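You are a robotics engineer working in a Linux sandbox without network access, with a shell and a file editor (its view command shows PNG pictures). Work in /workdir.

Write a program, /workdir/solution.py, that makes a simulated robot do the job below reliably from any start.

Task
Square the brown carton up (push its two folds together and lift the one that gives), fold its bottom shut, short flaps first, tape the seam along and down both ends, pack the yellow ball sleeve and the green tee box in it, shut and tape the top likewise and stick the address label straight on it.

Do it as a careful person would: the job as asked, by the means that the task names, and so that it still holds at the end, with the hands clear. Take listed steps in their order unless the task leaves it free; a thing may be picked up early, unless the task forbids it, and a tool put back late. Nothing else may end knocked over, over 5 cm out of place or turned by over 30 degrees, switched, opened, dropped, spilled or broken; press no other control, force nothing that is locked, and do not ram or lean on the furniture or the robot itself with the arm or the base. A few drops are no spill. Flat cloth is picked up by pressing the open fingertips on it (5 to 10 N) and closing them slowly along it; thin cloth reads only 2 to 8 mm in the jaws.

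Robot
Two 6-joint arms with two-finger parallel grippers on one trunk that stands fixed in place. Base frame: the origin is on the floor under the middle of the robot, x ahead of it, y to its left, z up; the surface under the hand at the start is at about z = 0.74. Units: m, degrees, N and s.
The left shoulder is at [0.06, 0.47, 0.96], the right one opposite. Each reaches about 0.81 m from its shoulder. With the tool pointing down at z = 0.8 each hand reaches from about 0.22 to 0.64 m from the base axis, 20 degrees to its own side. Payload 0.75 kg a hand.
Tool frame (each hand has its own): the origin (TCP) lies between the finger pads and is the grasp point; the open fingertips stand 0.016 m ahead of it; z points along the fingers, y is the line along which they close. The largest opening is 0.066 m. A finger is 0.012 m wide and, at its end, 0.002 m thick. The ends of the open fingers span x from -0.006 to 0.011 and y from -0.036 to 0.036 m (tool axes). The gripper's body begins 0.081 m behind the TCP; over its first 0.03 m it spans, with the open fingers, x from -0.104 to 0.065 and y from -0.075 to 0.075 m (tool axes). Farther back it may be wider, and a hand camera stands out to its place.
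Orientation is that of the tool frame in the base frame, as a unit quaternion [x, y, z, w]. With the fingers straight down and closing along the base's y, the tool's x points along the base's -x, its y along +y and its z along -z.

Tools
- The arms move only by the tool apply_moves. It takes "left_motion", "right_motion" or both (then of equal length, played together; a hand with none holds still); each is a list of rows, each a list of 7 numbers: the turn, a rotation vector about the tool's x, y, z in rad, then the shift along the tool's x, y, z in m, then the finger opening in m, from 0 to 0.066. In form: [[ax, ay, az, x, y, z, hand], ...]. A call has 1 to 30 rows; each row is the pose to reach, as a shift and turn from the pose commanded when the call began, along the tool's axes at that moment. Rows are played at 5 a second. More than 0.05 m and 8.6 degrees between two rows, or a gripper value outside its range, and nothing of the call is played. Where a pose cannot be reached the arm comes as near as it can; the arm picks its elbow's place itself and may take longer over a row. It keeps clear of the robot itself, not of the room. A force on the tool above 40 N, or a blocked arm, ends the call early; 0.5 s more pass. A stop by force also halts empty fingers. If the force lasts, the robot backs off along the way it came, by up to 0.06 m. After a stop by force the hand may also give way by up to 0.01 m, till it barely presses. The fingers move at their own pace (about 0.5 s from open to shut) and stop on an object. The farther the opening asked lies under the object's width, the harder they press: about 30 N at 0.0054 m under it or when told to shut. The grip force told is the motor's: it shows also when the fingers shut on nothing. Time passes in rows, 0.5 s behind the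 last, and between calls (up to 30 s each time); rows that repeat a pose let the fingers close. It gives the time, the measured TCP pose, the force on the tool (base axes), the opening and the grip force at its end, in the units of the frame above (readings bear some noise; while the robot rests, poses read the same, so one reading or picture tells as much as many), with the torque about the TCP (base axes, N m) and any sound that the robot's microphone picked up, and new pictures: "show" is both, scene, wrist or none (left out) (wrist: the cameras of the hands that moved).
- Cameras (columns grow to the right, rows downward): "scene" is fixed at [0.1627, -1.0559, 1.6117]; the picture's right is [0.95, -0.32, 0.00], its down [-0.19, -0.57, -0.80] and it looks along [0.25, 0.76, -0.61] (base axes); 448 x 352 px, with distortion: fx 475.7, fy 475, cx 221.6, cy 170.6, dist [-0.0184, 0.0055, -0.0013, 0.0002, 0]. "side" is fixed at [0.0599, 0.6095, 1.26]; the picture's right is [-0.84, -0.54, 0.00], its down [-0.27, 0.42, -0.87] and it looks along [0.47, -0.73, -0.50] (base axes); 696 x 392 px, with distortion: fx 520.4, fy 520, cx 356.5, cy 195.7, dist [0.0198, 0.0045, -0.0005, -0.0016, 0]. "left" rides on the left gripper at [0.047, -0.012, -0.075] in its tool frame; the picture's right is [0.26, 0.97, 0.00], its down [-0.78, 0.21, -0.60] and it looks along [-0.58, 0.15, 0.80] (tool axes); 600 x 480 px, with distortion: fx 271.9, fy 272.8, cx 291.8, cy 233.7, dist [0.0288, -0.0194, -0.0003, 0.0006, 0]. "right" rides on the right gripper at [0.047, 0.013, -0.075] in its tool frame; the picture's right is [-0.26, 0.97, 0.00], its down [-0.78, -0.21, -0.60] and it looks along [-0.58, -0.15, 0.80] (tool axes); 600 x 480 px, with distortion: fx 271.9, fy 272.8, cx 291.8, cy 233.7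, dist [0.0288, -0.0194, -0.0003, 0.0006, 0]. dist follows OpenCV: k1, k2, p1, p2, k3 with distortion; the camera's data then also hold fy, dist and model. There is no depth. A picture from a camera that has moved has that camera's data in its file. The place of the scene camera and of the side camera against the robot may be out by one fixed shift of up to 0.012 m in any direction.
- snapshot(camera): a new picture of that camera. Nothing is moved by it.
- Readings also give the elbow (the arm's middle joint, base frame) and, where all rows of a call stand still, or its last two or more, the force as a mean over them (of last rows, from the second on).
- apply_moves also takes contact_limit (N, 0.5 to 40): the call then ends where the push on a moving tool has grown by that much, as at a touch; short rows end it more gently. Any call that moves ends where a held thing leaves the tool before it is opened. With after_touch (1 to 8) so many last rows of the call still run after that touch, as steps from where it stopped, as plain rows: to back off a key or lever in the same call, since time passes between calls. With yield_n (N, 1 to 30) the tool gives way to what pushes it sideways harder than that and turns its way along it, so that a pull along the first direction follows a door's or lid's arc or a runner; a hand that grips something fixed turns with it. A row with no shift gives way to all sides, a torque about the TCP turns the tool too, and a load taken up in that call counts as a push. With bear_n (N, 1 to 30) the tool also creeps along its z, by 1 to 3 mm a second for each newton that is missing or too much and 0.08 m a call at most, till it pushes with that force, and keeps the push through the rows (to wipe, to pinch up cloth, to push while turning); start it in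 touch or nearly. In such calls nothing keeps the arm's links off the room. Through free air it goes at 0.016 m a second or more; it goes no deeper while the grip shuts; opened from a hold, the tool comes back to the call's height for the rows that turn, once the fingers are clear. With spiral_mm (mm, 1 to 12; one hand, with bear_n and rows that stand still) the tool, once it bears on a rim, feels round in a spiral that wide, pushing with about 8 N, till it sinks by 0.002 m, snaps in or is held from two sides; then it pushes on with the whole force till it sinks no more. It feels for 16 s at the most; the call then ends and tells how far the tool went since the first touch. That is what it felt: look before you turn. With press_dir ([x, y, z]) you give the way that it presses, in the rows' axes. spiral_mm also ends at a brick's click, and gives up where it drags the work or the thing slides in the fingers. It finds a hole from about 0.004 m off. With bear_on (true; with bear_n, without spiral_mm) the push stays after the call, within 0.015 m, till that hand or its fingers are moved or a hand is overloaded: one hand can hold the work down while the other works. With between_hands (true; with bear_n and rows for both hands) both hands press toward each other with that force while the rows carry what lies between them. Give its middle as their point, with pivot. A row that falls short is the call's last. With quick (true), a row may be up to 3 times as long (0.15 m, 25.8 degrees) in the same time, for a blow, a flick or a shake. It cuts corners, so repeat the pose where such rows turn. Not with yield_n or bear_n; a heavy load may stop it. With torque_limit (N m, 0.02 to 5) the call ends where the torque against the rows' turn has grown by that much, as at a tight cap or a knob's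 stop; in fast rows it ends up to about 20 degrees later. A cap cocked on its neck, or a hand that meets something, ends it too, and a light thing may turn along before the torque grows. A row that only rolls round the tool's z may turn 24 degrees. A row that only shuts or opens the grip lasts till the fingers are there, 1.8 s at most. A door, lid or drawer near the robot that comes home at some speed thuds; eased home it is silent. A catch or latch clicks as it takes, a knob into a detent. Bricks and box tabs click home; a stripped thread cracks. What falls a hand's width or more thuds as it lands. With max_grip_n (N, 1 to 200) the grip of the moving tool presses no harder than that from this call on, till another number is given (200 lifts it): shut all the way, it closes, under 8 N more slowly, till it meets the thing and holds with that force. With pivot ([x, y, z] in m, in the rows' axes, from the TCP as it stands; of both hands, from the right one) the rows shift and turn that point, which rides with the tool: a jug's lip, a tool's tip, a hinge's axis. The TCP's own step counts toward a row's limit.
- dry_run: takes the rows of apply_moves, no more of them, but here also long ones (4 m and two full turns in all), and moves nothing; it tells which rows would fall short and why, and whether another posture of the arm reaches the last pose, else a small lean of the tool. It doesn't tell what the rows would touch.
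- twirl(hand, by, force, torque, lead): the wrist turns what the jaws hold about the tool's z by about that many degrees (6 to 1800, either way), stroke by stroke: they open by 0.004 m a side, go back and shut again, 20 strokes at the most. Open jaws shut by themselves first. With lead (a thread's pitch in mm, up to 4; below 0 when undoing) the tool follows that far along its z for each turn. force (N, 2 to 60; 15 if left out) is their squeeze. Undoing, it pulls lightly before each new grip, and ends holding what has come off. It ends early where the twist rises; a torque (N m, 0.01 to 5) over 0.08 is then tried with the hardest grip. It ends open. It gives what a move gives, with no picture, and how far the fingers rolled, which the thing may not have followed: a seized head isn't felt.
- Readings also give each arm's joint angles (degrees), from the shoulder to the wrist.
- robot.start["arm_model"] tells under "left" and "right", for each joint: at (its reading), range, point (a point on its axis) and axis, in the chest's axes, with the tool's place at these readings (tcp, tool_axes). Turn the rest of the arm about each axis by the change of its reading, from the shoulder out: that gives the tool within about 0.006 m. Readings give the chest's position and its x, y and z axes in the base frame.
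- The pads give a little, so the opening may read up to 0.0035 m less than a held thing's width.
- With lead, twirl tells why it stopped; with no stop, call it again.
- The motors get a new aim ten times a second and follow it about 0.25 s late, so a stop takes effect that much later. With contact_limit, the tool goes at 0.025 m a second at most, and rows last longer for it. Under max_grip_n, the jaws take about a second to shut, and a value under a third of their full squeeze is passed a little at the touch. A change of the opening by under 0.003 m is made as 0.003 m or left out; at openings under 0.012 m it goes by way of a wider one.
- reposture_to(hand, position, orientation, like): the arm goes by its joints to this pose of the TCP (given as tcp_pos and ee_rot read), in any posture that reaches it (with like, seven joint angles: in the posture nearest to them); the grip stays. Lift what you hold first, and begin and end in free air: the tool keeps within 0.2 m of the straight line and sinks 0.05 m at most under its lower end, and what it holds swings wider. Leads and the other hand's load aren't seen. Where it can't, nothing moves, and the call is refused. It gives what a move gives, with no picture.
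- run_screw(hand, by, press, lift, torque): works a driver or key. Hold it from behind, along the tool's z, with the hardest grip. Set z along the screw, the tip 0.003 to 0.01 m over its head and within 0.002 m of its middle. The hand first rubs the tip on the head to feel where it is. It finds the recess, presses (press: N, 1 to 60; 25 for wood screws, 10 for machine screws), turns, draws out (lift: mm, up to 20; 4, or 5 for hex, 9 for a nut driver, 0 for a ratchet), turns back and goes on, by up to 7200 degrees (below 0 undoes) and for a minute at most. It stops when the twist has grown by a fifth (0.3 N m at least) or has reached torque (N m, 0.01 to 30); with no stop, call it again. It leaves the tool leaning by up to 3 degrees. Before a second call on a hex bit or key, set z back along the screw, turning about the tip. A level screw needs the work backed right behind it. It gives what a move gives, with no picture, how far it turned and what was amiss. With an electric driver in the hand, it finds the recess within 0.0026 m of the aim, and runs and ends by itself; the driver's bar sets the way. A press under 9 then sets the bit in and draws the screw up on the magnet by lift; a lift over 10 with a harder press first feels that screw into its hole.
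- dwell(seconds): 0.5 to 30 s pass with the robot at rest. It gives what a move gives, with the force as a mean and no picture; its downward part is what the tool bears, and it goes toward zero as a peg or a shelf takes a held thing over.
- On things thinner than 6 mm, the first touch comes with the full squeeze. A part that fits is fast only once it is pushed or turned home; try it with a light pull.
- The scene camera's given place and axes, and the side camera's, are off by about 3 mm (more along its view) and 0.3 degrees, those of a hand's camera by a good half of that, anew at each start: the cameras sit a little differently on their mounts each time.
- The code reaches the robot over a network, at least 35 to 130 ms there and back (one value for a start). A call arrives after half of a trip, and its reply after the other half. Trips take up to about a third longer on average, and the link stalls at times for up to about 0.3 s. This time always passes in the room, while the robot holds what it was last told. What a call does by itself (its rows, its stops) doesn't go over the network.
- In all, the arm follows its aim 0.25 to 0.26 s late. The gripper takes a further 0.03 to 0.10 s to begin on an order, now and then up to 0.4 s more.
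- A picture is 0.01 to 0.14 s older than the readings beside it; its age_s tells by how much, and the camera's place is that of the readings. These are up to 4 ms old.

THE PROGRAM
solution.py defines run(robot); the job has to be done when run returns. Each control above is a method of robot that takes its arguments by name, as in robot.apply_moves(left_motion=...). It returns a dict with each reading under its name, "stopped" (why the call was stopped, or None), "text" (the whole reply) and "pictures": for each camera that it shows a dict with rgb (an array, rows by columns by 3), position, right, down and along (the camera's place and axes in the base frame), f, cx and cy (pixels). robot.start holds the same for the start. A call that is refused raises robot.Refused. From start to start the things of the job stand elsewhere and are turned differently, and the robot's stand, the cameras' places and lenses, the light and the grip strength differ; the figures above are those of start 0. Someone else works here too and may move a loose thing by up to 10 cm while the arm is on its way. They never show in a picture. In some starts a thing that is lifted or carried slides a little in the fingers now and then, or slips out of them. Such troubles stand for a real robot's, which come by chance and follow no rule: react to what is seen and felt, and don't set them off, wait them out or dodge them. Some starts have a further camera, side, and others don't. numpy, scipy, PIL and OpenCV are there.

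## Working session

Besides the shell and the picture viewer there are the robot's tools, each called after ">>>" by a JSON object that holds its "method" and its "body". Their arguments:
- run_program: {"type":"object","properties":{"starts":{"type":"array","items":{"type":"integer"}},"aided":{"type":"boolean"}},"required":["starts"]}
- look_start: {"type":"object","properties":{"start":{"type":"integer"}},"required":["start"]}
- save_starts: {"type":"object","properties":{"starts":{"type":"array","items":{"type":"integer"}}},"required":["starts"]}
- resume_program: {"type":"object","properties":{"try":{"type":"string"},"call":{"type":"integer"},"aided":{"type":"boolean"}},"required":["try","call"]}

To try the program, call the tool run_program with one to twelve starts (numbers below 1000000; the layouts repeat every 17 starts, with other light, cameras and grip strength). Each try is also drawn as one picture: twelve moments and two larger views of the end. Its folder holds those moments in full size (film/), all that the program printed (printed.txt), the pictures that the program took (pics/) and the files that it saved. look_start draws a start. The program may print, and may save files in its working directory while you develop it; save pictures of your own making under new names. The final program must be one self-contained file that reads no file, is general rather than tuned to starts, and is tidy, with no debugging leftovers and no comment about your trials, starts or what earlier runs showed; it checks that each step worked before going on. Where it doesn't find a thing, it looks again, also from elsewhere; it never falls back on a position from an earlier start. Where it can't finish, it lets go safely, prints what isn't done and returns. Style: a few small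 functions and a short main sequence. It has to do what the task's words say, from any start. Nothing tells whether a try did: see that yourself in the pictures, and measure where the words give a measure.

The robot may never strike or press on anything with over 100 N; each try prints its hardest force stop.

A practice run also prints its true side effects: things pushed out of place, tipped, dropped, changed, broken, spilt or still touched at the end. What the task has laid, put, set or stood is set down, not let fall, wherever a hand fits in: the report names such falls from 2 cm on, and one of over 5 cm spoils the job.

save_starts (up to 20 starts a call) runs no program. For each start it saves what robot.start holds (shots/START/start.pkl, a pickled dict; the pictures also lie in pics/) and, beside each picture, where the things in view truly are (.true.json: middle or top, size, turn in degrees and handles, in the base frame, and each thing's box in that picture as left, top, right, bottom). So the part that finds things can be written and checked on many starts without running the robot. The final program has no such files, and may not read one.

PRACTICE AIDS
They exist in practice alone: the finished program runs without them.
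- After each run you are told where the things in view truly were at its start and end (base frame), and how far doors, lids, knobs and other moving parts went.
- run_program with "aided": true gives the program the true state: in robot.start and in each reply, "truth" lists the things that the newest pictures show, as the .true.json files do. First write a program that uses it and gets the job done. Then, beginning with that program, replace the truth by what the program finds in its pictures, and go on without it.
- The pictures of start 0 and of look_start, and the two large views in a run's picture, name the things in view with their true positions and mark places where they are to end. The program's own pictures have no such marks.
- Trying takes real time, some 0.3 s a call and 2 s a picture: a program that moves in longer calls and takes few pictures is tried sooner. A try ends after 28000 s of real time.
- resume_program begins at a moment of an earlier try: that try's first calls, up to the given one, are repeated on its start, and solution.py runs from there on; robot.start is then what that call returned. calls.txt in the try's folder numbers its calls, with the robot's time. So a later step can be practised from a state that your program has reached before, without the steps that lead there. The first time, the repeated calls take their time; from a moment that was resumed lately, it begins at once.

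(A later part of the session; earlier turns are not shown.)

```bash
cd /workdir; ls; ls new; cat new/a_geom.py new/b_vision.py
```

```text
__pycache__
dev
last.sh
mont.py
new
pics
runs
sc.py
shots
solution.py
start0
v
a_geom.py
b_vision.py
build.sh
c_motion.py
d_things.py
e_steps.py
f_main.py
h.py
lay.py
layouts.pkl
mk.py
mock.py
mock0.py
off.py
rough.pkl
t1.py
t2.py
t3.py
t4.py
t5.py
t6.py
t7.py
x1.py
"""Set up a flat carton, pack it, tape it and label it, with two arms and their cameras.

Lengths are in metres and angles in degrees, but joint angles and rotation vectors are in radians.
A pose is a 4 x 4 matrix in the base frame. A box is a pair of a pose and three half sizes.
"""
import copy
from contextlib import suppress
from functools import partial
from itertools import combinations, product

import cv2
import numpy as np
from scipy.spatial.transform import Rotation

X, Y, Z = np.eye(3)
TABLE = 0.74
RANDOM = np.random.default_rng(0)


class Failed(Exception):
    """A step that did not work out."""


# ---------------------------------------------------------------- geometry

def unit(v):
    return np.asarray(v, float) / np.linalg.norm(v, axis=-1, keepdims=True)


def turned(rotation_vector):
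    return cv2.Rodrigues(np.asarray(rotation_vector, float))[0]


def rot(axis, degrees):
    return turned(unit(axis) * np.radians(degrees))


def rotvec(R):
    return Rotation.from_matrix(R[:3, :3]).as_rotvec()


def heading(degrees):
    return rot(Z, degrees) @ X


def bearing(v):
    return np.degrees(np.arctan2(v[1], v[0]))


def tilt(toward, degrees):
    """Straight down, but leaning toward a level direction."""
    return unit(toward) * np.sin(np.radians(degrees)) - Z * np.cos(np.radians(degrees))


def axes(z, x=None, y=None):
    """The rotation with this z axis and, as nearly as may be, this x or y axis."""
    z = unit(z)
    y = unit(np.cross(z, x) if y is None else y - z * np.dot(y, z))
    return np.column_stack([np.cross(y, z), y, z])


def pose(position=(0, 0, 0), R=np.eye(3)):
    T = np.eye(4)
    T[:3, :3], T[:3, 3] = R, position
    return T


def inv(T):
    return pose(-T[:3, :3].T @ T[:3, 3], T[:3, :3].T)


def at(T, points):
    return np.asarray(points, float) @ T[:3, :3].T + T[:3, 3]


def moved(T, shift):
    return pose(T[:3, 3] + shift, T[:3, :3])


def swung(T, R):
    return pose(T[:3, 3], R @ T[:3, :3])


def distance(A, B):
    return np.linalg.norm(A[:3, 3] - B[:3, 3])


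def angle(A, B):
    return np.degrees(np.arccos(np.clip(((A[:3, :3] * B[:3, :3]).sum() - 1) / 2, -1, 1)))


def blend(A, B, share):
    return pose((1 - share) * A[:3, 3] + share * B[:3, 3], A[:3, :3] @ turned(share * rotvec(inv(A) @ B)))


def steps(A, goals, step, turn):
    """Poses that lead from A through the goals, at most this far apart."""
    out = []
    for B in goals:
        n = int(np.ceil(max(distance(A, B) / step, angle(A, B) / turn, 1)))
        out += [blend(A, B, (k + 1) / n) for k in range(n)]
        A = B
    return out


def block(corner, opposite):
    return pose((np.array(corner) + opposite) / 2), np.abs(np.array(opposite) - corner) / 2


def carried(T, boxes):
    return [(T @ B, half) for B, half in boxes]


def stacked(boxes):
    return [np.array(part) for part in zip(*boxes)]


def place(boxes, owner, local):
    """Points in the boxes, each given by its box's index and by coordinates from -1 to 1."""
    T, half = stacked(boxes)
    return np.einsum("nij,nj->ni", T[owner, :3, :3], local * half[owner]) + T[owner, :3, 3]


def corners(boxes):
    signs = np.array(list(product((-1, 1), repeat=3)))
    return place(boxes, np.repeat(np.arange(len(boxes)), 8), np.tile(signs, (len(boxes), 1)))


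def gap(these, those):
    """How far apart two lists of boxes are at least, up to 0.1; below 0 where they overlap."""
    if not those:
        return 0.1
    (A, half_a), (B, half_b) = stacked(these), stacked(those)
    between = np.einsum("aij,abi->abj", A[:, :3, :3], B[None, :, :3, 3] - A[:, None, :3, 3])
    outside = np.linalg.norm(np.maximum(np.abs(between) - half_a[:, None], 0), axis=2)
    a, b = np.nonzero(outside - np.linalg.norm(half_b, axis=1) < 0.1)
    R = np.einsum("nij,nik->nkj", A[a, :3, :3], B[b, :3, :3])
    ways = np.concatenate([np.broadcast_to(np.eye(3), R.shape), R, *[np.cross(e, R) for e in np.eye(3)]], 1)
    ways = ways / (np.linalg.norm(ways, axis=2, keepdims=True) + 1e-9)
    apart = (np.abs(ways @ between[a, b, :, None]) - np.abs(ways) @ half_a[a, :, None]
             - np.abs(ways @ R.transpose(0, 2, 1)) @ half_b[b, :, None])
    return np.where(np.abs(ways).max(2) > 0.5, apart[..., 0], -1).max(1).min(initial=0.1)


def lacking(room, wanted):
    """A cost for having less room than is wanted."""
    return (max(wanted - room, 0) / wanted) ** 2


def first_hit(boxes, origin, rays):
    """How far along each ray the nearest of the boxes lies; inf where there is none."""
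    nearest = np.full(len(rays), np.inf)
    for T, half in boxes:
        start, way = at(inv(T), origin), rays @ T[:3, :3] + 1e-12
        a, b = (-half - start) / way, (half - start) / way
        enter, leave = np.minimum(a, b).max(1), np.maximum(a, b).min(1)
        nearest = np.where((0 < enter) & (enter < leave), np.minimum(nearest, enter), nearest)
    return nearest


# ---------------------------------------------------------------- kinematics

SIDES = ("left", "right")
SIGN = {"left": -1.0, "right": 1.0}
SHOULDER = {"left": np.array([0.06, 0.47, 0.96]), "right": np.array([0.06, -0.47, 0.96])}
LOWEST, HIGHEST = np.radians([[-175, -104, 2, -175, -105, -175], [175, 70, 178, 175, 126, 175]])
HOME = np.radians([15, -5, 90, 0, 85, 0])
HAND, OPEN = 0.2, 0.066
PALM = [block([-0.022, -0.075, -0.072], [0.022, 0.075, -0.1]), block([0.022, -0.03, -0.073], [0.065, 0.03, -0.1]),
        block([-0.115, -0.035, -0.09], [-0.04, 0.035, -0.137]), block([-0.03, -0.03, -0.1], [0.03, 0.03, -0.22])]


def tool(tip, z, x=None, y=None):
    """The tool pose that has its fingertips at this point."""
    R = axes(z, x, y)
    return pose(tip - 0.016 * R[:, 2], R)


def backed(T, by):
    return T @ pose(-by * Z)


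class Chain:
    """An arm's geometry. `error` holds its joints' offsets, its base's shift and turn, and its links' excess lengths."""

    def __init__(self, side, error=np.zeros(14)):
        self.signs, self.offset = np.array([SIGN[side], 1, 1, SIGN[side], 1, SIGN[side]]), error[:6]
        self.base = pose(SHOULDER[side] + error[6:9], turned(error[9:12]))
        self.upper_arm, self.forearm = np.array([0.0595, 0, 0.3 + error[12]]), 0.3 + error[13]

    def shifted(self, by):
        other = copy.copy(self)
        other.base = moved(self.base, by)
        return other

    def places(self, q):
        """The elbow's place, the wrist's place and the tool's pose at these joint readings."""
        a = self.signs * (q + self.offset)
        R = self.base[:3, :3] @ turned(a[0] * Z) @ turned(a[1] * Y)
        elbow = self.base[:3, 3] + R @ self.upper_arm
        R = R @ turned(a[2] * Y)
        wrist = elbow + self.forearm * R[:, 2]
        R = R @ turned(a[3] * Z) @ turned(a[4] * Y) @ turned(a[5] * Z)
        return elbow, wrist, pose(wrist + HAND * R[:, 2], R)

    def forward(self, q):
        return self.places(q)[2]

    def solutions(self, T):
        """All joint readings, with the elbow up, that give this tool pose."""
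        T = inv(self.base) @ T
        reach, upper, fore = T[:3, 3] - HAND * T[:3, 2], np.linalg.norm(self.upper_arm), self.forearm
        cosine = (reach @ reach - upper ** 2 - fore ** 2) / (2 * upper * fore)
        if abs(cosine) > 1:
            return []
        bend, yaw, crook = np.arccos(cosine), np.arctan2(reach[1], reach[0]), np.arcsin(self.upper_arm[0] / upper)
        lift = np.arctan2(np.hypot(*reach[:2]), reach[2]) - np.arctan2(fore * np.sin(bend), upper + fore * cosine)
        M = (turned(yaw * Z) @ turned((lift + bend) * Y)).T @ T[:3, :3]
        both = [[yaw, lift - crook, bend + crook, np.arctan2(k * M[1, 2], k * M[0, 2]),
                 k * np.arccos(np.clip(M[2, 2], -1, 1)), np.arctan2(k * M[2, 1], -k * M[2, 0])] for k in (1, -1)]
        return [q for q in self.signs * both - self.offset if np.all(LOWEST <= q) and np.all(q <= HIGHEST)]

    def follow(self, q, poses):
        """The joint readings that lead on from q through the poses, or None."""
        qs = [q]
        for T in poses:
            near = [q for q in self.solutions(T) if np.abs(q - qs[-1]).max() < 0.9]
            if not near:
                return None
            qs.append(near[0])
        return qs[1:]

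    def postures(self, path):
        """The ways in which the arm can follow a path: how awkward each is, and its joint readings."""
        if not all(map(self.solutions, path)):
            return
        poses = steps(path[0], path, 0.025, 10)
        for qs in filter(None, [self.follow(first, poses) for first in self.solutions(path[0])]):
            room = np.minimum(qs - LOWEST, HIGHEST - qs).min(0) - [0, 0, 0.2, 0, 0, 0]
            tight = np.maximum(0.35 - np.r_[room, np.abs(qs)[:, 4].min()], 0)
            if room.min() > 0.1:
                yield 20 * tight @ tight + 0.03 * np.abs(qs)[:, [3, 5]].max(0).sum(), qs

    def lag(self, q, way, load, push):
        """How far each joint rests from its command: last moved that way, with a load in kg, pushing with a force."""
        def work(q):
            elbow, wrist, T = self.places(q)
            weight = 9.8 * (1.1 * elbow[2] + 0.9 * wrist[2] + 0.9 * (T[2, 3] - 0.09 * T[2, 2]))
            return np.array([weight, T[:3, 3] @ (push + 9.8 * load * Z)])

        own, outer = (work(q) - [work(q + 1e-4 * u) for u in np.eye(6)]).T / 1e-4
        friction = [0.1, 0.12, 0.2, 0.22, 0.22, 0.2] + np.abs(own) * [0, 0.06, 0.055, 0, 0, 0]
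        sag = own * [0, 0.106, 0.105, 0.5, 0.33, 0] + outer * [0.72, 0.17, 0.17, 0.55, 0.4, 0.5]
        return np.radians(sag - way * friction)


def travelled(a, b):
    """How far a part of the arm may move between two sets of joint angles."""
    return np.abs(b - a) @ [0.6, 0.6, 0.45, 0.22, 0.22, 0.15]


def fingers(width):
    sections = (0.01, 0.006, 0.016, -0.005), (0.018, 0.015, -0.005, -0.03), (0.026, 0.024, -0.03, -0.072)
    return [block([-x, k * width / 2, front], [x, k * (width / 2 + y), back])
            for k in (1, -1) for x, y, front, back in sections]


def limb(a, b):
    R = axes(b - a, y=np.cross(b - a, Z + 1e-3 * X))
    return pose((a + b) / 2, R), np.array([0.03, 0.03, np.linalg.norm(b - a) / 2 + 0.02])


# ---------------------------------------------------------------- vision

def sample(image, pixels):
    pixels = np.asarray(pixels, np.float32)
    rows = pixels.reshape(-1, pixels.shape[-2], 2)
    values = cv2.remap(image, rows[..., 0], rows[..., 1], cv2.INTER_LINEAR)
    return values.reshape(pixels.shape[:-1] + image.shape[2:])


class Camera:
    """A lens, its pose (on the tool, if an arm carries it) and the tint in which it shows the table."""

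    def __init__(self, name, picture, mount, arm):
        self.name, self.mount, self.arm, self.white = name, mount, arm, np.zeros(3)
        self.size = np.shape(picture["rgb"])[:2]
        self.K = np.array([[picture["f"], 0, picture["cx"]], [0, picture.get("fy", picture["f"]), picture["cy"]], Z])
        self.dist = np.array(picture.get("dist", np.zeros(5)), float)

    def pixels(self, points):
        x, y = np.moveaxis(points[..., :2] / np.maximum(points[..., 2:], 0.002), -1, 0)
        k1, k2, p1, p2, _ = self.dist
        r2 = np.minimum(x * x + y * y, 2.2)
        scale = 1 + k1 * r2 + k2 * r2 * r2 + 2 * (p1 * np.clip(y, -2, 2) + p2 * np.clip(x, -2, 2))
        pixels = np.stack([x * scale + p2 * r2, y * scale + p1 * r2], -1) * np.diag(self.K)[:2] + self.K[:2, 2]
        return np.where(points[..., 2:] > 0, pixels, -1e4)

    def rays(self, pixels):
        flat = cv2.undistortPoints(np.asarray(pixels, float).reshape(-1, 1, 2), self.K, self.dist)[:, 0]
        return unit(np.column_stack([flat, np.ones(len(flat))]))


class View:
    """What a camera sees from the pose T; `free` is where no part of the robot is in the picture."""

    def __init__(self, camera, T):
        self.camera, self.T, self.free = camera, T, np.ones(camera.size, np.uint8)

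    def without(self, boxes):
        for box in boxes:
            points = at(inv(self.T), corners([box]))
            if points[:, 2].max() > 0.005:
                points[:, 2] = np.maximum(points[:, 2], 0.005)
                cv2.fillConvexPoly(self.free, cv2.convexHull(self.camera.pixels(points).astype(np.int32)), 0)
        self.free = cv2.erode(self.free, np.ones((9, 9), np.uint8))
        return self

    def develop(self, picture):
        """Take in the picture. A tint is the logarithm of red over green, green over blue and brightness."""
        self.rgb = np.asarray(picture["rgb"])
        logs = np.log(cv2.GaussianBlur(self.rgb.astype(np.float32), (0, 0), 0.9) + 6)
        self.tint = (logs @ [[1, 0, 1 / 3], [-1, 1, 1 / 3], [0, -1, 1 / 3]] - self.camera.white).astype(np.float32)
        return self

    def posed(self, T):
        other = copy.copy(self)
        other.T = T
        return other

    def project(self, points):
        return self.camera.pixels(at(inv(self.T), points))

    def sees(self, points):
        return sample(self.free, self.project(points)) > 0

    def hits(self, boxes, pixels):
        return first_hit(boxes, self.T[:3, 3], self.camera.rays(pixels) @ self.T[:3, :3].T)

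    def likeness(self, colour):
        """From 1 where the picture has this colour to -1 where it has another; 0 where the robot is."""
        unlike = (((self.tint - colour.tint) / colour.spread) ** 2).sum(-1)
        return ((2 / (1 + unlike ** 2) - 1) * self.free).astype(np.float32)


class Colour:
    """A tint, how much it may vary, and the mix of tints that best sets it off from what is around."""

    def __init__(self, tint, spread, contrast):
        self.tint, self.spread, self.contrast = np.array([tint, spread, contrast], np.float32)


def solve(misses, x, spread, scale):
    """One least squares step that plays down misses beyond `scale`; x is expected within `spread` of zero."""
    free = np.flatnonzero(spread)
    miss = misses(x)
    slopes = np.column_stack([(misses(x + 1e-3 * spread * u) - miss) / 1e-3 for u in np.eye(len(x))[free]])
    weighed = slopes.T * 0.05 / (1 + (miss / scale) ** 2) ** 2
    step = np.zeros(len(x))
    step[free] = np.linalg.solve(weighed @ slopes + np.eye(len(free)), weighed @ miss + x[free] / spread[free])
    return x - spread * step


class Matches:
    """The features that two of the views share: for each, the two views' indices and its ray in either camera."""

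    def __init__(self, views):
        sift, features, found = cv2.SIFT_create(contrastThreshold=0.02), [], []
        for index, view in enumerate(views):
            points, looks = sift.detectAndCompute(cv2.cvtColor(view.rgb, cv2.COLOR_RGB2GRAY), view.free)
            if len(points) > 1:
                features.append((index, view.camera.rays([p.pt for p in points]), np.float32(unit(np.sqrt(looks)))))
        for (i, rays_i, looks_i), (j, rays_j, looks_j) in combinations(features, 2):
            unlike = 1 - looks_i @ looks_j.T
            best, (first, second) = unlike.argmin(1), np.partition(unlike, 1, axis=1)[:, :2].T
            sure = np.flatnonzero((unlike.argmin(0)[best] == np.arange(len(best))) & (first < 0.64 * second))
            found.append((np.tile([i, j], (len(sure), 1)), np.stack([rays_i[sure], rays_j[best[sure]]], 1)))
        self.pairs, self.rays = map(np.concatenate, zip(*found))

    def lines(self, views):
        """The first camera's place, the way to the second one, and the two rays in the room."""
        T = np.array([view.T for view in views])[self.pairs]
        return T[:, 0, :3, 3], T[:, 1, :3, 3] - T[:, 0, :3, 3], *np.einsum("nkij,nkj->kni", T[..., :3, :3], self.rays)

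    def misses(self, views):
        """By about how many pixels the two rays miss each other."""
        _, base, a, b = self.lines(views)
        across_a, across_b = np.cross(base, a), np.cross(base, b)
        return 270 * (across_a * b).sum(1) / np.sqrt((across_a ** 2 + across_b ** 2).sum(1) + 1e-12)

    def places(self, views):
        origin, base, a, b = self.lines(views)
        normal = np.cross(a, b)
        depth = (np.cross(base, b) * normal).sum(1) / ((normal ** 2).sum(1) + 1e-12)
        good = (np.abs(self.misses(views)) < 1) & (depth > 0) & (np.linalg.norm(normal, axis=1) > 0.1)
        return (origin + depth[:, None] * a)[good]


def scatter(boxes, count):
    """Points spread through the boxes, more of them in the larger ones."""
    area = np.array([np.sort(half)[1:].prod() for _, half in boxes])
    return place(boxes, RANDOM.choice(len(boxes), count, p=area / area.sum()), RANDOM.uniform(-1, 1, (count, 3)))


def search(views, colour, boxes, centre, spread):
    """Slide and turn the boxes to where the views show the colour; gives the shift along x and y and the turn."""
    images = [cv2.GaussianBlur(view.likeness(colour), (0, 0), 2) for view in views]
    points = scatter(boxes, 80) - centre
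    tries = RANDOM.uniform(-1, 1, (int(400 + 1e4 * spread[0] * spread[1]), 3)) * spread
    tries[0] = 0
    for blur in 0.75 ** np.arange(9):
        flat = (points @ [1, 1j, 0]) * np.exp(1j * tries[:, 2:]) + tries[:, :2] @ [[1], [1j]]
        placed = centre + np.stack(np.broadcast_arrays(flat.real, flat.imag, points[:, 2]), -1)
        score = sum(sample(image, view.project(placed)).mean(1) for view, image in zip(views, images))
        best = tries[np.argsort(-score)[:20]]
        tries = np.vstack([best, np.repeat(best, 10, 0) + RANDOM.normal(size=(200, 3)) * blur * [0.02, 0.02, spread[2] / 4]])
    return best[0]


def edge_points(boxes, spacing=0.006):
    """Points along the boxes' edges, as `place` takes them, and each one's direction."""
    owner, local, along = [], [], []
    for (index, (_, half)), k in product(enumerate(boxes), range(3)):
        n = int(2 * half[k] / spacing)
        for a, b in product((1, -1), repeat=2) if n > 1 else ():
            local += [np.roll([(2 * np.arange(n) + 1) / n - 1, [a] * n, [b] * n], k, axis=0).T]
            owner, along = owner + [index] * n, along + [np.eye(3)[k]] * n
    return np.array(owner), np.vstack(local), np.array(along)


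def outline(view, boxes, others):
    """The edge points that lie on the boxes' outline in a view, with their pixels and outward directions."""
    owner, local, along = edge_points(boxes)
    points = place(boxes, owner, local)
    pixels = view.project(points)
    out = unit((view.project(place(boxes, owner, local + 0.01 * along)) - pixels + 1e-9) @ [[0, -1], [1, 0]])
    ahead, behind = (np.isfinite(view.hits(boxes, pixels + k * out)) for k in (0.4, -0.4))
    out[ahead] *= -1
    keep = (ahead != behind) & np.isinf(view.hits(boxes, pixels + 4 * out)) & view.sees(points)
    keep &= first_hit(others, view.T[:3, 3], points - view.T[:3, 3]) > 1
    return owner[keep], local[keep], pixels[keep], out[keep]


def seek_edges(view, colour, pixels, out, reach):
    """From each pixel, the place along its direction where the colour ends, and whether there is one."""
    offsets = np.arange(-reach - 2, reach + 3)
    lines, across = pixels[:, None] + offsets[:, None] * out[:, None], out[:, None, ::-1] * [1, -1]
    values = sum(sample(view.tint, lines + k * across) for k in (-1.5, 0, 1.5)) @ colour.contrast / 3
    free = sample(view.free, lines) > 0
    fall = (values[:, :-2] - values[:, 2:]) * (free[:, :-2] & free[:, 2:])
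    before, here, after = fall[:, :-2], fall[:, 1:-1], fall[:, 2:]
    merit = (np.minimum(here, 0.2) + 0.3 * here) * np.exp(-0.5 * (offsets[2:-2] / reach) ** 2)
    best = np.arange(len(pixels)), np.argmax(merit * (here >= np.maximum(before, after)), 1)
    fine = np.clip(0.5 * (after - before)[best] / np.maximum((2 * here - before - after)[best], 1e-6), -0.5, 0.5)
    return pixels + (offsets[2:-2][best[1]] + fine)[:, None] * out, here[best] > 0.07


def fit(scene, x, spread, others, reaches=(20, 14, 10, 6, 4, 3), more=lambda views: []):
    """Find x so that scene(x), views and things, has the outlines that are seen; gives x and the share that fits."""
    for reach in reaches:
        (views, things), edges, count = scene(x), [], 0
        for (i, view), (k, thing) in product(enumerate(views), enumerate(things)):
            hiding = others + [box for other in things if other is not thing for box in other.boxes()]
            owner, local, pixels, out = outline(view, thing.looks(), hiding)
            if len(owner):
                found, clear = seek_edges(view, thing.colour, pixels, out, reach)
                edges.append((i, k, owner[clear], local[clear], found[clear], out[clear]))
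                count += len(owner)

        def misses(x):
            views, things = scene(x)
            boxes = [thing.looks() for thing in things]
            return np.concatenate([more(views)] + [((views[i].project(place(boxes[k], owner, local)) - found) * out).sum(1)
                                                   for i, k, owner, local, found, out in edges])

        for _ in range(2):
            x = solve(misses, x, spread, max(1.5, reach / 3))
    return x, (np.abs(misses(x)) < 2.5).sum() / max(count, 30)
```

```bash
cd /workdir; cat new/c_motion.py
```

```text
# ---------------------------------------------------------------- the robot

FURNITURE = [block([0, -2, 0], [2, 2, TABLE]), block([-0.3, -0.6, 0], [0.19, 0.6, 0.83])]


class Arm:
    """One arm. The robot reckons by the `nominal` chain; true poses come from `chain`, which is the `calibrated` one,
    shifted by what the hand's camera last saw."""

    def __init__(self, rig, side):
        self.rig, self.side, self.camera = rig, side, None
        self.chain = self.calibrated = self.nominal = Chain(side)
        self.held, self.in_hand, self.origin, self.grip = None, None, None, OPEN
        self.halt()

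    def halt(self):
        """Take the place where the arm is as the one that it was sent to."""
        self.goal, self.sent, self.way = self.q, self.nominal.forward(self.q), np.zeros(6)
        self.push = self.pushed = np.zeros(3)

    @property
    def q(self):
        return np.radians(np.delete(self.rig.last[f"{self.side}_joint angles"], 2))

    @property
    def width(self):
        return self.rig.last[f"{self.side}_width"]

    @property
    def tcp(self):
        return self.chain.forward(self.q)

    @property
    def aim(self):
        return self.chain.forward(self.goal)

    def take(self, thing):
        """From now on the thing goes with the hand."""
        self.held, self.in_hand, self.origin, thing.floor = thing, inv(self.tcp) @ thing.T, thing.T, None

    def leave(self, T, floor=TABLE):
        """The thing that was held now rests about at T."""
        self.held.T, self.held.floor = T, floor
        self.held.grounded()
        self.held = None

    def body(self, q):
        elbow, wrist, T = self.chain.places(q)
        return carried(T, PALM) + [limb(elbow, wrist)]

    def front(self, q):
        load = carried(self.in_hand, self.held.parts()) if self.held else []
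        return carried(self.chain.forward(q), fingers(self.width) + load)

    def obstacles(self, but=None):
        other = self.rig.arms[self.side == "left"]
        return self.rig.furniture + self.rig.boxes(but, self.held) + other.body(other.goal) + other.front(other.goal)

    def command(self, q, way, push):
        """The pose to ask for, so that the arm gets to these joint angles in spite of sag and friction."""
        return self.nominal.forward(q - self.chain.lag(q, way, self.held.mass if self.held else 0, push))

    def plan(self, poses):
        """For each pose the joint angles, the way in which each joint last moved, and the command."""
        qs, way, plan = self.chain.follow(self.goal, poses), self.way, []
        if qs is None:
            raise Failed(f"the {self.side} hand cannot follow its path")
        for before, q, push in zip([self.goal] + qs, qs, np.linspace(self.pushed, self.push, len(qs) + 1)[1:]):
            way = np.clip(way + (q - before) / 0.003, -1, 1)
            plan.append((q, way, self.command(q, way, push)))
        return plan

    def move(self, *goals, grip=None, step=0.025, **options):
        return self.rig.play({self: steps(self.aim, goals, step, 6)}, grip, **options)

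    def shift(self, by, **options):
        return self.move(moved(self.aim, by), **options)

    def jaws(self, width, force=200):
        self.move(self.aim, self.aim, grip=width, max_grip_n=force)

    def grasp(self, T, force, least, most):
        """Go to T and shut the jaws there, on something of a thickness within these bounds."""
        self.move(T, step=0.012)
        self.jaws(0, force)
        if not least <= self.width <= most:
            raise Failed(f"the {self.side} hand missed its hold")

    def let_go(self, width=0.035):
        self.push = np.zeros(3)
        self.jaws(width)
        self.move(backed(self.aim, 0.06), step=0.015)

    def lift_off(self):
        self.push = np.zeros(3)
        self.move(moved(self.aim, 0.015 * Z), backed(moved(self.aim, 0.015 * Z), 0.04), step=0.008)

    def press(self, force, T):
        """Press with this force on what lies about at T; gives how far off it turned out to be."""
        self.push, offset = force, np.zeros(3)
        for _ in range(6):
            self.move(moved(T, offset), moved(T, offset), step=0.005)
            sunk = (self.tcp - self.aim)[:3, 3] @ unit(force)
            offset = offset + sunk * unit(force)
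            if abs(sunk) < 0.0015:
                return offset
        raise Failed(f"the {self.side} hand found nothing to press on")

    def repose(self, q):
        """Go to these joint angles by the joints."""
        way = np.sign(q - self.goal)
        T = self.command(q, way, self.push)
        try:
            self.rig.note(self.rig.robot.reposture_to(
                hand=self.side, position=T[:3, 3].tolist(), like=np.insert(np.degrees(q), 2, 0).tolist(),
                orientation=Rotation.from_matrix(T[:3, :3]).as_quat().tolist()))
            self.sent, self.goal, self.way, self.pushed = T, q, way, self.push
        except self.rig.robot.Refused:
            if np.abs(q - self.goal).max() < 0.1:
                raise Failed(f"the {self.side} arm finds no way") from None
            self.repose((self.goal + q) / 2)
            self.repose(q)

    def route(self, q):
        """Joint angles to pass on the way to q, round whatever is in the way."""
        boxes = self.obstacles()
        ends = [(end, gap(self.body(end) + self.front(end), boxes) - 0.002) for end in (self.goal, q)]

        def clear(a, b):
            share = 0.0
            while True:
                here = a + (b - a) * min(share, 1)
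                room = gap(self.body(here) + self.front(here), boxes)
                if room < min(0.03, *[least + 0.07 * travelled(here, end) for end, least in ends]):
                    return False
                if share >= 1:
                    return True
                share += max(0.025, room) / (travelled(a, b) + 1e-9)

        trees = [[self.goal]], [[q]]
        for turn in range(3000):
            grown, other = trees[turn % 2], trees[1 - turn % 2]
            path = grown[RANDOM.integers(len(grown))]
            if turn:
                step = RANDOM.uniform(0.1, 0.9) * RANDOM.normal([0, -0.3, -0.1, 0, 0, 0], [0.5, 0.3, 0.3, 0.7, 0.7, 0.7])
                via = np.clip(path[-1] + step, LOWEST + [0, 0.9, 0.3, 0.1, 0.1, 0.1], HIGHEST - [0, 0.1, 0.5, 0.1, 0.1, 0.1])
                if not clear(via, path[-1]):
                    continue
                path = path + [via]
                grown.append(path)
            rest = min(other, key=lambda branch: travelled(branch[-1], path[-1]))
            if clear(path[-1], rest[-1]):
                path, route = rest + path[::-1] if turn % 2 else path + rest[::-1], []
                while len(path) > 1:
                    path = path[next(k for k in range(len(path) - 1, 0, -1) if k == 1 or clear(path[0], path[k])):]
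                    route.append(path[0])
                return route
        raise Failed(f"the {self.side} arm finds no free way")

    def travel(self, q):
        self.chain = self.calibrated
        for via in self.route(q):
            for between in np.linspace(self.goal, via, int(np.abs(via - self.goal).max() / 1.3) + 2)[1:]:
                self.repose(between)
                if self.rig.last.get("stopped"):
                    self.halt()
                    raise Failed(f"the {self.side} arm was stopped on its way")

    def choose(self, path, options=((),), work=None, boxes=None, dislike=None, margin=0.012):
        """The option whose path(*option) is easiest and clearest: its cost, itself and its first joint angles.

        The hand keeps clear of the boxes; the fingers and what they hold keep clear of all things but the `work`."""
        boxes, others, best = boxes or self.obstacles(), self.rig.boxes(work, self.held), (np.inf, None, None)
        ways = [(cost + (dislike(*option) if dislike else 0), option, qs)
                for option in options for cost, qs in self.chain.postures(path(*option))]
        for cost, option, qs in sorted(ways, key=lambda way: way[0]):
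            if cost >= best[0]:
                break
            room = min(gap([box for q in qs for box in self.body(q)], boxes),
                       gap([box for q in qs for box in self.front(q)], others))
            cost += 2 * lacking(room, margin)
            if cost < best[0] and room > -0.004:
                best = cost, option, qs[0]
        return best

    def begin(self, path, options=((),), work=None, width=None, look=True, **rules):
        """Go to the start of the best path and give its option; choose anew if the work is seen to be elsewhere."""
        options = list(options)
        if width is not None and width != self.grip:
            self.jaws(width)
        for _ in range(4):
            _, option, q = self.choose(path, options, work, **rules)
            if option is None:
                raise Failed(f"the {self.side} hand has no room for its work")
            self.travel(q)
            if not (work and look):
                return option
            if self.rig.locate(work) < 0.015:
                self.move(path(*option)[0])
                return option
        raise Failed(f"the {work.name} does not stay in place")

    def watch(self, thing, around=80):
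        """Go out of the way, to where the hand's camera looks at a thing from about this far round on its own side."""
        def path(azimuth, lean, away):
            toward = heading(SIGN[self.side] * azimuth)
            R = axes(tilt(toward, lean), x=-toward)
            return [pose(thing.T[:3, 3] - R @ at(self.camera.mount, away * unit([0, -0.25, 1])), R)]

        self.begin(path, product(range(-20, 121, 20), (-15, 0, 15), (0.42, 0.52, 0.65, 0.8)), margin=0.05,
                   dislike=lambda azimuth, lean, away: abs(azimuth - around) / 100 + abs(lean) / 200 + 3 * away)


class Rig:
    """Both arms, the cameras, and what is known of the room."""

    def __init__(self, robot):
        self.robot, self.last = robot, robot.start
        self.furniture, self.things = FURNITURE, []
        self.arms = self.left, self.right = Arm(self, "left"), Arm(self, "right")
        self.cameras = []
        for name, picture in robot.start["pictures"].items():
            arm, T = dict(zip(SIDES, self.arms)).get(name), pose(picture["position"], axes(picture["along"], x=picture["right"]))
            self.cameras.append(Camera(name, picture, inv(arm.tcp) @ T if arm else T, arm))
            if arm:
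                arm.camera = self.cameras[-1]

    def boxes(self, *but):
        return [box for thing in self.things if thing not in but for box in thing.boxes()]

    def note(self, reply):
        self.last = reply
        for arm in self.arms:
            if arm.held:
                arm.held.T = arm.tcp @ arm.in_hand

    def heard(self, sound):
        return any(line.startswith("heard") and sound in line for line in self.last["text"].splitlines())

    def rows(self, paths, grip):
        """Plans for paths of equal length, with their steps split to the size that a row may have."""
        rows = {arm: [] for arm in paths}
        widths = {arm: np.broadcast_to(arm.grip if grip is None else grip, len(path)) for arm, path in paths.items()}
        for k, step in enumerate(zip(*[arm.plan(path) for arm, path in paths.items()])):
            before = [rows[arm][-1][2] if k else arm.sent for arm in paths]
            n = max(len(steps(A, [B], 0.048, 8.3)) for A, (_, _, B) in zip(before, step))
            for arm, A, (q, way, B) in zip(paths, before, step):
                rows[arm] += [(q, way, blend(A, B, (i + 1) / n), widths[arm][k]) for i in range(n)]
        return rows

    def play(self, paths, grip=None, **options):
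        """Play the arms' paths together; tells whether a touch that was asked for ended them."""
        rows = self.rows(paths, grip)
        for first in range(0, max(map(len, rows.values())), 30):
            batch = {arm: rows[arm][first:first + 30] for arm in paths}
            motions = {f"{arm.side}_motion": [[*rotvec(inv(arm.sent) @ T), *(inv(arm.sent) @ T)[:3, 3], float(width)]
                                              for _, _, T, width in batch[arm]] for arm in paths}
            self.note(self.robot.apply_moves(**motions, **options))
            stopped, short = self.last["stopped"], [arm for arm in paths if f"{arm.side} hand out of reach" in self.last["text"]]
            for arm in paths:
                (arm.goal, arm.way, arm.sent, arm.grip), arm.pushed = batch[arm][-1], arm.push
                if stopped or arm in short:
                    arm.halt()
                if stopped and "row's line" in stopped:
                    arm.sent = arm.command(arm.q, arm.way, arm.push)
                if stopped and arm.held and f"({arm.side} hand): the held thing left" in stopped:
                    arm.leave(pose(arm.held.T[:3, 3], arm.origin[:3, :3]))
            for arm in short:
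                arm.repose(arm.goal)
            if stopped and "contact_limit" in options and "held thing left" not in stopped:
                return True
            if short or stopped:
                raise Failed(f"a move ended early ({stopped or 'out of reach'})")
        return False

    def both(self, *pairs, step=0.025, turn=6.0):
        """Move the hands together through pairs of poses."""
        paths = {arm: [arm.aim] for arm in self.arms}
        for pair in pairs:
            n = max(len(steps(path[-1], [T], step, turn)) for path, T in zip(paths.values(), pair))
            for path, T in zip(paths.values(), pair):
                path += [blend(path[-1], T, (k + 1) / n) for k in range(n)]
        self.play({arm: path[1:] for arm, path in paths.items()})

    def view(self, camera):
        parts = []
        for arm in self.arms:
            parts += carried(arm.tcp, fingers(arm.width))
            if arm is not camera.arm:
                parts += arm.body(arm.q) + [limb(SHOULDER[arm.side], arm.chain.places(arm.q)[0])]
        return View(camera, camera.arm.tcp @ camera.mount if camera.arm else camera.mount).without(parts)

    def shoot(self, view):
        return view.develop(self.robot.snapshot(camera=view.camera.name)["pictures"][view.camera.name])

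    def views(self, points):
        """New pictures from the cameras that have some of the points in view."""
        self.note(self.robot.dwell(seconds=0.5))
        return [self.shoot(view) for view in map(self.view, self.cameras) if view.sees(points).mean() > 0.15]

    def locate(self, *things, reach=(0.12, 0.12, 0.5)):
        """Bring the poses of things, and those of the hands, up to date; gives how far off the first thing was."""
        views, before = self.views(scatter(things[0].looks(), 60)), corners(things[0].boxes())
        for view, shifted in zip(views, sight(views, things, self.boxes(*things), reach)):
            if view.camera.arm:
                view.camera.arm.chain = view.camera.arm.chain.shifted((shifted.T - view.T)[:3, 3])
        for arm in self.arms:
            if arm.held in things:
                arm.in_hand = inv(arm.tcp) @ arm.held.T
        return np.linalg.norm(corners(things[0].boxes()) - before, axis=1).max()

    def shows(self, colour, points):
        """The share of the points at which the cameras see this colour."""
        votes = np.zeros(len(points))
        for view in self.views(points):
            free = first_hit(self.boxes(), view.T[:3, 3], points - view.T[:3, 3]) > 1
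            votes += free * sample(view.likeness(colour), view.project(points))
        return np.mean(votes > 0)
```

```bash
cd /workdir; cat new/d_things.py
```

```text
# ---------------------------------------------------------------- the things of the job

BROWN = Colour((0.21, 0.3, -0.55), (0.11, 0.16, 0.8), (1, 1, 0))
YELLOW = Colour((0.02, 1.1, -0.35), (0.15, 0.55, 1), (0, 0.5, 0))
GREEN = Colour((-0.53, 0.26, -0.85), (0.35, 0.28, 1.2), (-1, 0, 0))
RED = Colour((0.7, 0.4, -0.8), (0.55, 0.8, 1), (0.5, 0.2, 0))
SLATE = Colour((-0.06, -0.11, -1.0), (0.1, 0.12, 0.7), (0, 0, -0.5))
WHITE = Colour((0, -0.02, 0.2), (0.08, 0.1, 0.5), (-0.5, -0.5, 0.4))
TAPE = Colour((0.42, 0.92, -0.55), (0.25, 0.38, 1.2), (0, 1, 0))
LENGTH, WIDTH, HEIGHT, FLAP, CARD = 0.21, 0.15, 0.101, 0.0755, 0.003
TOP = HEIGHT / 2 + CARD
LABEL = np.array([0.095, 0.06, 0.0004])
ROLLER, ROLLER_RADIUS = np.array([0.1415, -0.0505, 0]), 0.012

# How far a thing may be from where it is thought to be: three shifts, three turns, a carton's skew and four folds.
SLIDING = np.r_[0.02, 0.02, 0, 0, 0, 0.2, np.zeros(5)]
RACKING = SLIDING + np.r_[np.zeros(6), 8, np.zeros(4)]
FLAPPING = RACKING + np.r_[np.zeros(7), [6] * 4]
HELD = np.r_[[0.005] * 3, [0.06] * 3, np.zeros(5)]


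class Thing:
    """Something made of boxes, told by the colour of all but the `dull` ones. Unless held, it rests at height `floor`."""

    def __init__(self, name, colour, boxes, dull=(), mass=0.0):
        self.name, self.colour, self.bright, self.dull, self.mass = name, colour, list(boxes), list(dull), mass
        self.T, self.floor, self.spread = np.eye(4), TABLE, SLIDING

    def parts(self):
        return self.bright + self.dull

    def boxes(self):
        return carried(self.T, self.parts())

    def looks(self):
        return carried(self.T, self.bright)

    def grounded(self):
        if self.floor:
            self.T = moved(self.T, (self.floor - corners(self.boxes())[:, 2].min()) * Z)
        return self

    def placed(self, T, **changes):
        """A copy of it at another pose."""
        other = copy.copy(self)
        vars(other).update(changes, T=T)
        return other.grounded()

    def varied(self, x, **changes):
        return self.placed(swung(moved(self.T, x[:3]), turned(x[3:6])), **changes)


class Carton(Thing):
    """Its frame has x along the seam and z toward the upper flaps. Sides 0 and 1 are its ends (+x, -x), 2 and 3 its
    long sides (+y, -y). `skew` is the angle between its walls; a flap's fold is 0 when open and 90 when shut."""

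    def __init__(self):
        super().__init__("carton", BROWN, [])
        self.T, self.skew, self.upper, self.lower = pose(R=axes(-X, x=Y)), 2.0, np.zeros(4), np.zeros(4)

    def wall(self, side):
        """A frame at the middle of a wall's inner face, with x along it and y inward."""
        across = heading(self.skew)
        middle = (LENGTH * X, -LENGTH * X, WIDTH * across, -WIDTH * across)[side] / 2
        return pose(middle, rot(Z, (self.skew, self.skew + 180, 180, 0)[side]))

    def crease(self, side, fold=0.0, up=1):
        """A flap's frame, with x along its crease, z toward its end and y to its inner side."""
        return self.wall(side) @ pose(up * (HEIGHT / 2 - 0.004 * (side < 2)) * Z, rot(Y, 90 - 90 * up) @ rot(X, -fold))

    def flap(self, side, fold=None):
        """An upper flap's frame in the room."""
        return self.T @ self.crease(side, self.upper[side] if fold is None else fold)

    def parts(self, but=None):
        out = []
        for side, half in enumerate((WIDTH / 2, WIDTH / 2, LENGTH / 2, LENGTH / 2)):
            flap = [block([0.004 * (side < 2) - half, -CARD, 0], [half - 0.004 * (side < 2), 0, FLAP])]
            out += carried(self.wall(side), [block([-half, -CARD, -HEIGHT / 2], [half, 0, HEIGHT / 2])])
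            out += carried(self.crease(side, self.lower[side], -1), flap)
            out += carried(self.crease(side, self.upper[side]), flap * (side != but))
        return out

    def looks(self):
        return self.boxes()

    def varied(self, x):
        return super().varied(x, skew=self.skew + x[6], upper=self.upper + x[7:])

    def skewed(self, skew):
        """A copy with another skew, with side 2 where it is."""
        return self.placed(self.T @ pose(WIDTH / 2 * (heading(self.skew) - heading(skew))), skew=skew)


def cuboid(name, colour, *size):
    return Thing(name, colour, [(np.eye(4), np.array(size) / 2)])


def tape_gun():
    """Its frame has x from the handle to the head; it lies with z up."""
    roll = [(pose([0.036, 0.008, -0.001], rot(Z, a)), np.array([0.0505, 0.0135, 0.0235])) for a in range(0, 180, 30)]
    return Thing("tape gun", RED, [block([-0.1515, -0.0275, -0.014], [-0.027, -0.0085, 0.013]), *roll],
                 [block([0.06, -0.063, -0.029], [0.154, -0.02, 0.029])], mass=0.45)


def label_feeder():
    """Its frame is that of the label on it, with x from the label's free end to its far end."""
    return Thing("label feeder", WHITE, [(np.eye(4), LABEL / 2)], [block([-0.013, -0.059, -0.075], [0.095, 0.059, -0.001])])


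def refine(views, things, others, slack):
    """The views, shifted by about `slack` at most, and the things, varied, so that they fit; and the share that does."""
    def scene(x):
        changes, shifts = np.split(x, [len(SLIDING) * len(things)])
        return ([view.posed(moved(view.T, shift)) for view, shift in zip(views, shifts.reshape(-1, 3))],
                [thing.varied(change) for thing, change in zip(things, np.split(changes, len(things)))])

    spread = np.concatenate([thing.spread if thing.floor else HELD for thing in things] + [np.full(3 * len(views), slack)])
    x, share = fit(scene, np.zeros(len(spread)), spread, others)
    return *scene(x), share


def sight(views, things, others, reach, slack=0.003):
    """Fit the things to the views; if need be, the first is searched for within `reach`. Gives the shifted views."""
    shifted, seen, share = refine(views, things, others, slack)
    if share < 0.8:
        x = search(views, things[0].colour, things[0].looks(), things[0].T[:3, 3], np.array(reach))
        second = refine(views, [things[0].varied(np.r_[x[:2], 0, 0, 0, x[2], np.zeros(5)]), *things[1:]], others, slack)
        if second[2] > share + 0.05:
            shifted, seen, share = second
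    if share < 0.55:
        raise Failed(f"the {things[0].name} is not to be seen")
    for thing, better in zip(things, seen):
        vars(thing).update(vars(better))
    return shifted


# ---------------------------------------------------------------- looking round

SURVEY = {"left": [[0, 4, 77, 20, 105, 7], [10, 12, 112, 86, 57, 0], [60, -16, 146, 36, -27, 126], [70, 15, 69, -20, 62, 86],
                   [56, 48, 37, -30, 56, -64], [70, 31, 48, -25, 76, -122], [58, 12, 84, -21, 68, -93],
                   [20, 28, 100, -86, -57, -143], [50, 18, 128, 55, -48, -149], [39, 9, 132, -73, -43, 129],
                   [70, 21, 104, 83, -37, 52]],
          "right": [[-9, -13, 98, -13, 77, -114], [-11, 2, 95, 37, 72, -60], [68, -35, 139, -57, 59, -25],
                    [90, 16, 87, -64, 95, -88], [53, 46, 42, -51, 88, -56], [71, 20, 72, -34, 69, -149],
                    [48, -12, 109, -22, 63, -133], [66, 10, 132, 87, -63, 129], [9, 0, 141, -91, -58, 92],
                    [55, -14, 147, 86, -23, -140], [35, 13, 101, 42, 29, 153]]}
UNSEEN = [block([0.2, -1, 0.7], [1, 1, 0.83]), block([0.62, -0.6, 0.7], [1, 0.3, 1.02])]


def grid(xs, ys, z=TABLE):
    return np.array([[x, y, z] for x in xs for y in ys])


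def survey(rig):
    """Views from all round, each with the joint readings at which it was taken."""
    def shot(camera):
        rig.note(rig.robot.dwell(seconds=0.5))
        return rig.shoot(rig.view(camera)), camera.arm and camera.arm.q

    shots = []
    for arm in rig.arms:
        arm.travel(HOME)
    for arm in rig.arms:
        for q in SURVEY[arm.side]:
            arm.travel(np.radians(q + RANDOM.uniform(-2, 2, 6)))
            shots.append(shot(arm.camera))
        arm.travel(HOME)
    return shots + [shot(camera) for camera in rig.cameras]


class Calibration:
    """Finds the arms' and the cameras' errors from the shots of a survey."""

    def __init__(self, rig, shots):
        self.rig, self.shots, self.matches = rig, shots, Matches([view for view, _ in shots])
        arm = [0.045] * 6 + [0.003] * 3 + [0.006, 0.006, 0] + [0.002] * 2
        mounts = [np.array([3, 3, 5, 5, 5, 5]) * (0.0006 if camera.arm else 0.001) for camera in rig.cameras]
        self.spread = np.concatenate([arm, arm, [0.007] * 3, *mounts])
        self.x = np.zeros(len(self.spread))

    def chains(self, x):
        return {arm: Chain(arm.side, error) for arm, error in zip(self.rig.arms, (x[:14], x[14:28]))}

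    def mounts(self, x):
        return {camera: moved(camera.mount @ pose(error[:3], turned(error[3:])), x[28:31] * (not camera.arm))
                for camera, error in zip(self.rig.cameras, x[31:len(self.x)].reshape(-1, 6))}

    def views(self, x):
        chains, mounts = self.chains(x), self.mounts(x)
        return [view.posed((chains[view.camera.arm].forward(q) if view.camera.arm else np.eye(4)) @ mounts[view.camera])
                for view, q in self.shots]

    def roughly(self):
        """Make the views agree on their features."""
        for scale in (40, 28, 20, 14, 10, 7, 5, 3, 2, 1.5, 1, 1):
            self.x = solve(lambda x: self.matches.misses(self.views(x)), self.x, self.spread, scale)
        if len(self.matches.places(self.views(self.x))) < 300:
            raise Failed("the pictures have too little in common to calibrate the arms")
        return self.views(self.x)

    def finely(self, things):
        """Make them agree also on the outlines of things that lie on the table, and hand the result to the rig."""
        def scene(x):
            slid = zip(things, np.split(x[len(self.x):], len(things)))
            return self.views(x), [thing.varied(shift) for thing, shift in slid]

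        spread = np.r_[self.spread, np.tile(SLIDING, len(things))]
        x, _ = fit(scene, np.r_[self.x, np.zeros(len(spread) - len(self.x))], spread, [], (6, 4, 3), self.matches.misses)
        views, chains, mounts = self.views(x), self.chains(x), self.mounts(x)
        for arm in chains:
            arm.chain = arm.calibrated = chains[arm]
        for camera in mounts:
            camera.mount = mounts[camera]
        return views


def balance(camera, views):
    """Learn in which tint a camera shows the table."""
    top, own = grid(np.arange(0.36, 0.7, 0.01), np.arange(-0.6, 0.3, 0.01)), [v for v in views if v.camera is camera]
    tints = np.vstack([sample(view.tint, view.project(top))[view.sees(top)] for view in own])
    cast = np.median(tints[tints[:, 2] >= np.median(tints[:, 2])], 0)
    camera.white = camera.white + cast
    for view in own:
        view.tint -= cast


def anywhere(views, thing, turn=np.pi / 2):
    """Find a thing, wherever on the table it lies."""
    thing = thing.placed(pose([0.55, -0.1, 0], thing.T[:3, :3]))
    sight(views, [thing], [], (0.35, 0.8, turn), slack=0)
    return thing


def find_feeder(views):
    """Find the feeder by its dark body, and which way it faces by its label."""
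    body, feeder = anywhere(views, cuboid("label feeder", SLATE, 0.11, 0.116, 0.074)), label_feeder()
    ways = [feeder.placed(swung(body.T, rot(Z, a)) @ inv(feeder.dull[0][0])) for a in range(0, 360, 90)]
    _, (feeder,), share = max((refine(views, [way], [], 0) for way in ways), key=lambda result: result[2])
    if share < 0.55:
        raise Failed("the label is not to be seen")
    return feeder


def table_edge(views, lines):
    """Of lines of points at the table's height, the one that all the views show as an edge."""
    def sharpness(view):
        pixels, brightness = view.project(lines), view.tint[..., 2]
        out = unit(np.gradient(pixels, axis=1) @ [[0, -1], [1, 0]] + 1e-9)
        near, far = (np.abs(sample(brightness, pixels + k * out) - sample(brightness, pixels - k * out)) for k in (1.5, 5))
        return (np.minimum(near, np.minimum(far, 0.08)) * view.sees(lines)).sum(1)

    return lines[np.argmax(sum(map(sharpness, views)))]


def table_corner(views, things):
    """Where the table's near edge and its left end meet."""
    views = [view.without([box for thing in things for box in thing.boxes()]) for view in views]
    x, y, _ = np.array([thing.T[:3, 3] for thing in things]).T
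    xs, ys = np.arange(0.2, x.min(), 0.002), np.arange(y.max() + 0.04, 0.9, 0.002)
    near = table_edge(views, np.array([grid([x], np.arange(-0.5, 0.25, 0.01)) for x in xs]))[0, 0]
    return near, table_edge(views, np.array([grid(near + np.arange(0.02, 0.4, 0.01), [y]) for y in ys]))[0, 1]


def clutter(points):
    """A box round the features that stand over the table."""
    points = points[np.all((points > [0.5, -0.8, 0.83]) & (points < [1.1, 0.6, 1.15]), 1)]
    cells, counts = np.unique(np.round(points / 0.02), axis=0, return_counts=True)
    solid = 0.02 * cells[counts >= 4]
    return [block(solid.min(0) * [1, 1, 0] - [0.06, 0.04, 0], solid.max(0) + 0.04)] if len(solid) else []


def look_round(rig):
    """Calibrate the arms and the cameras, and find the things, the table's edges and what else stands about."""
    rig.furniture = FURNITURE + UNSEEN
    calibration = Calibration(rig, survey(rig))
    views = calibration.roughly()
    for camera in rig.cameras:
        balance(camera, views)
    things = [anywhere(views, thing) for thing in (
        Carton(), cuboid("ball sleeve", YELLOW, 0.135, 0.046, 0.046), cuboid("tee box", GREEN, 0.095, 0.05, 0.03))]
    views = calibration.finely(things)
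    things = [anywhere(views, thing) for thing in things] + [find_feeder(views), anywhere(views, tape_gun(), np.pi)]
    rig.carton, rig.sleeve, rig.tees, rig.feeder, rig.gun = rig.things = things
    rig.near_edge, rig.left_end = table_corner(views, things)
    rig.furniture = FURNITURE + clutter(calibration.matches.places(views))
```

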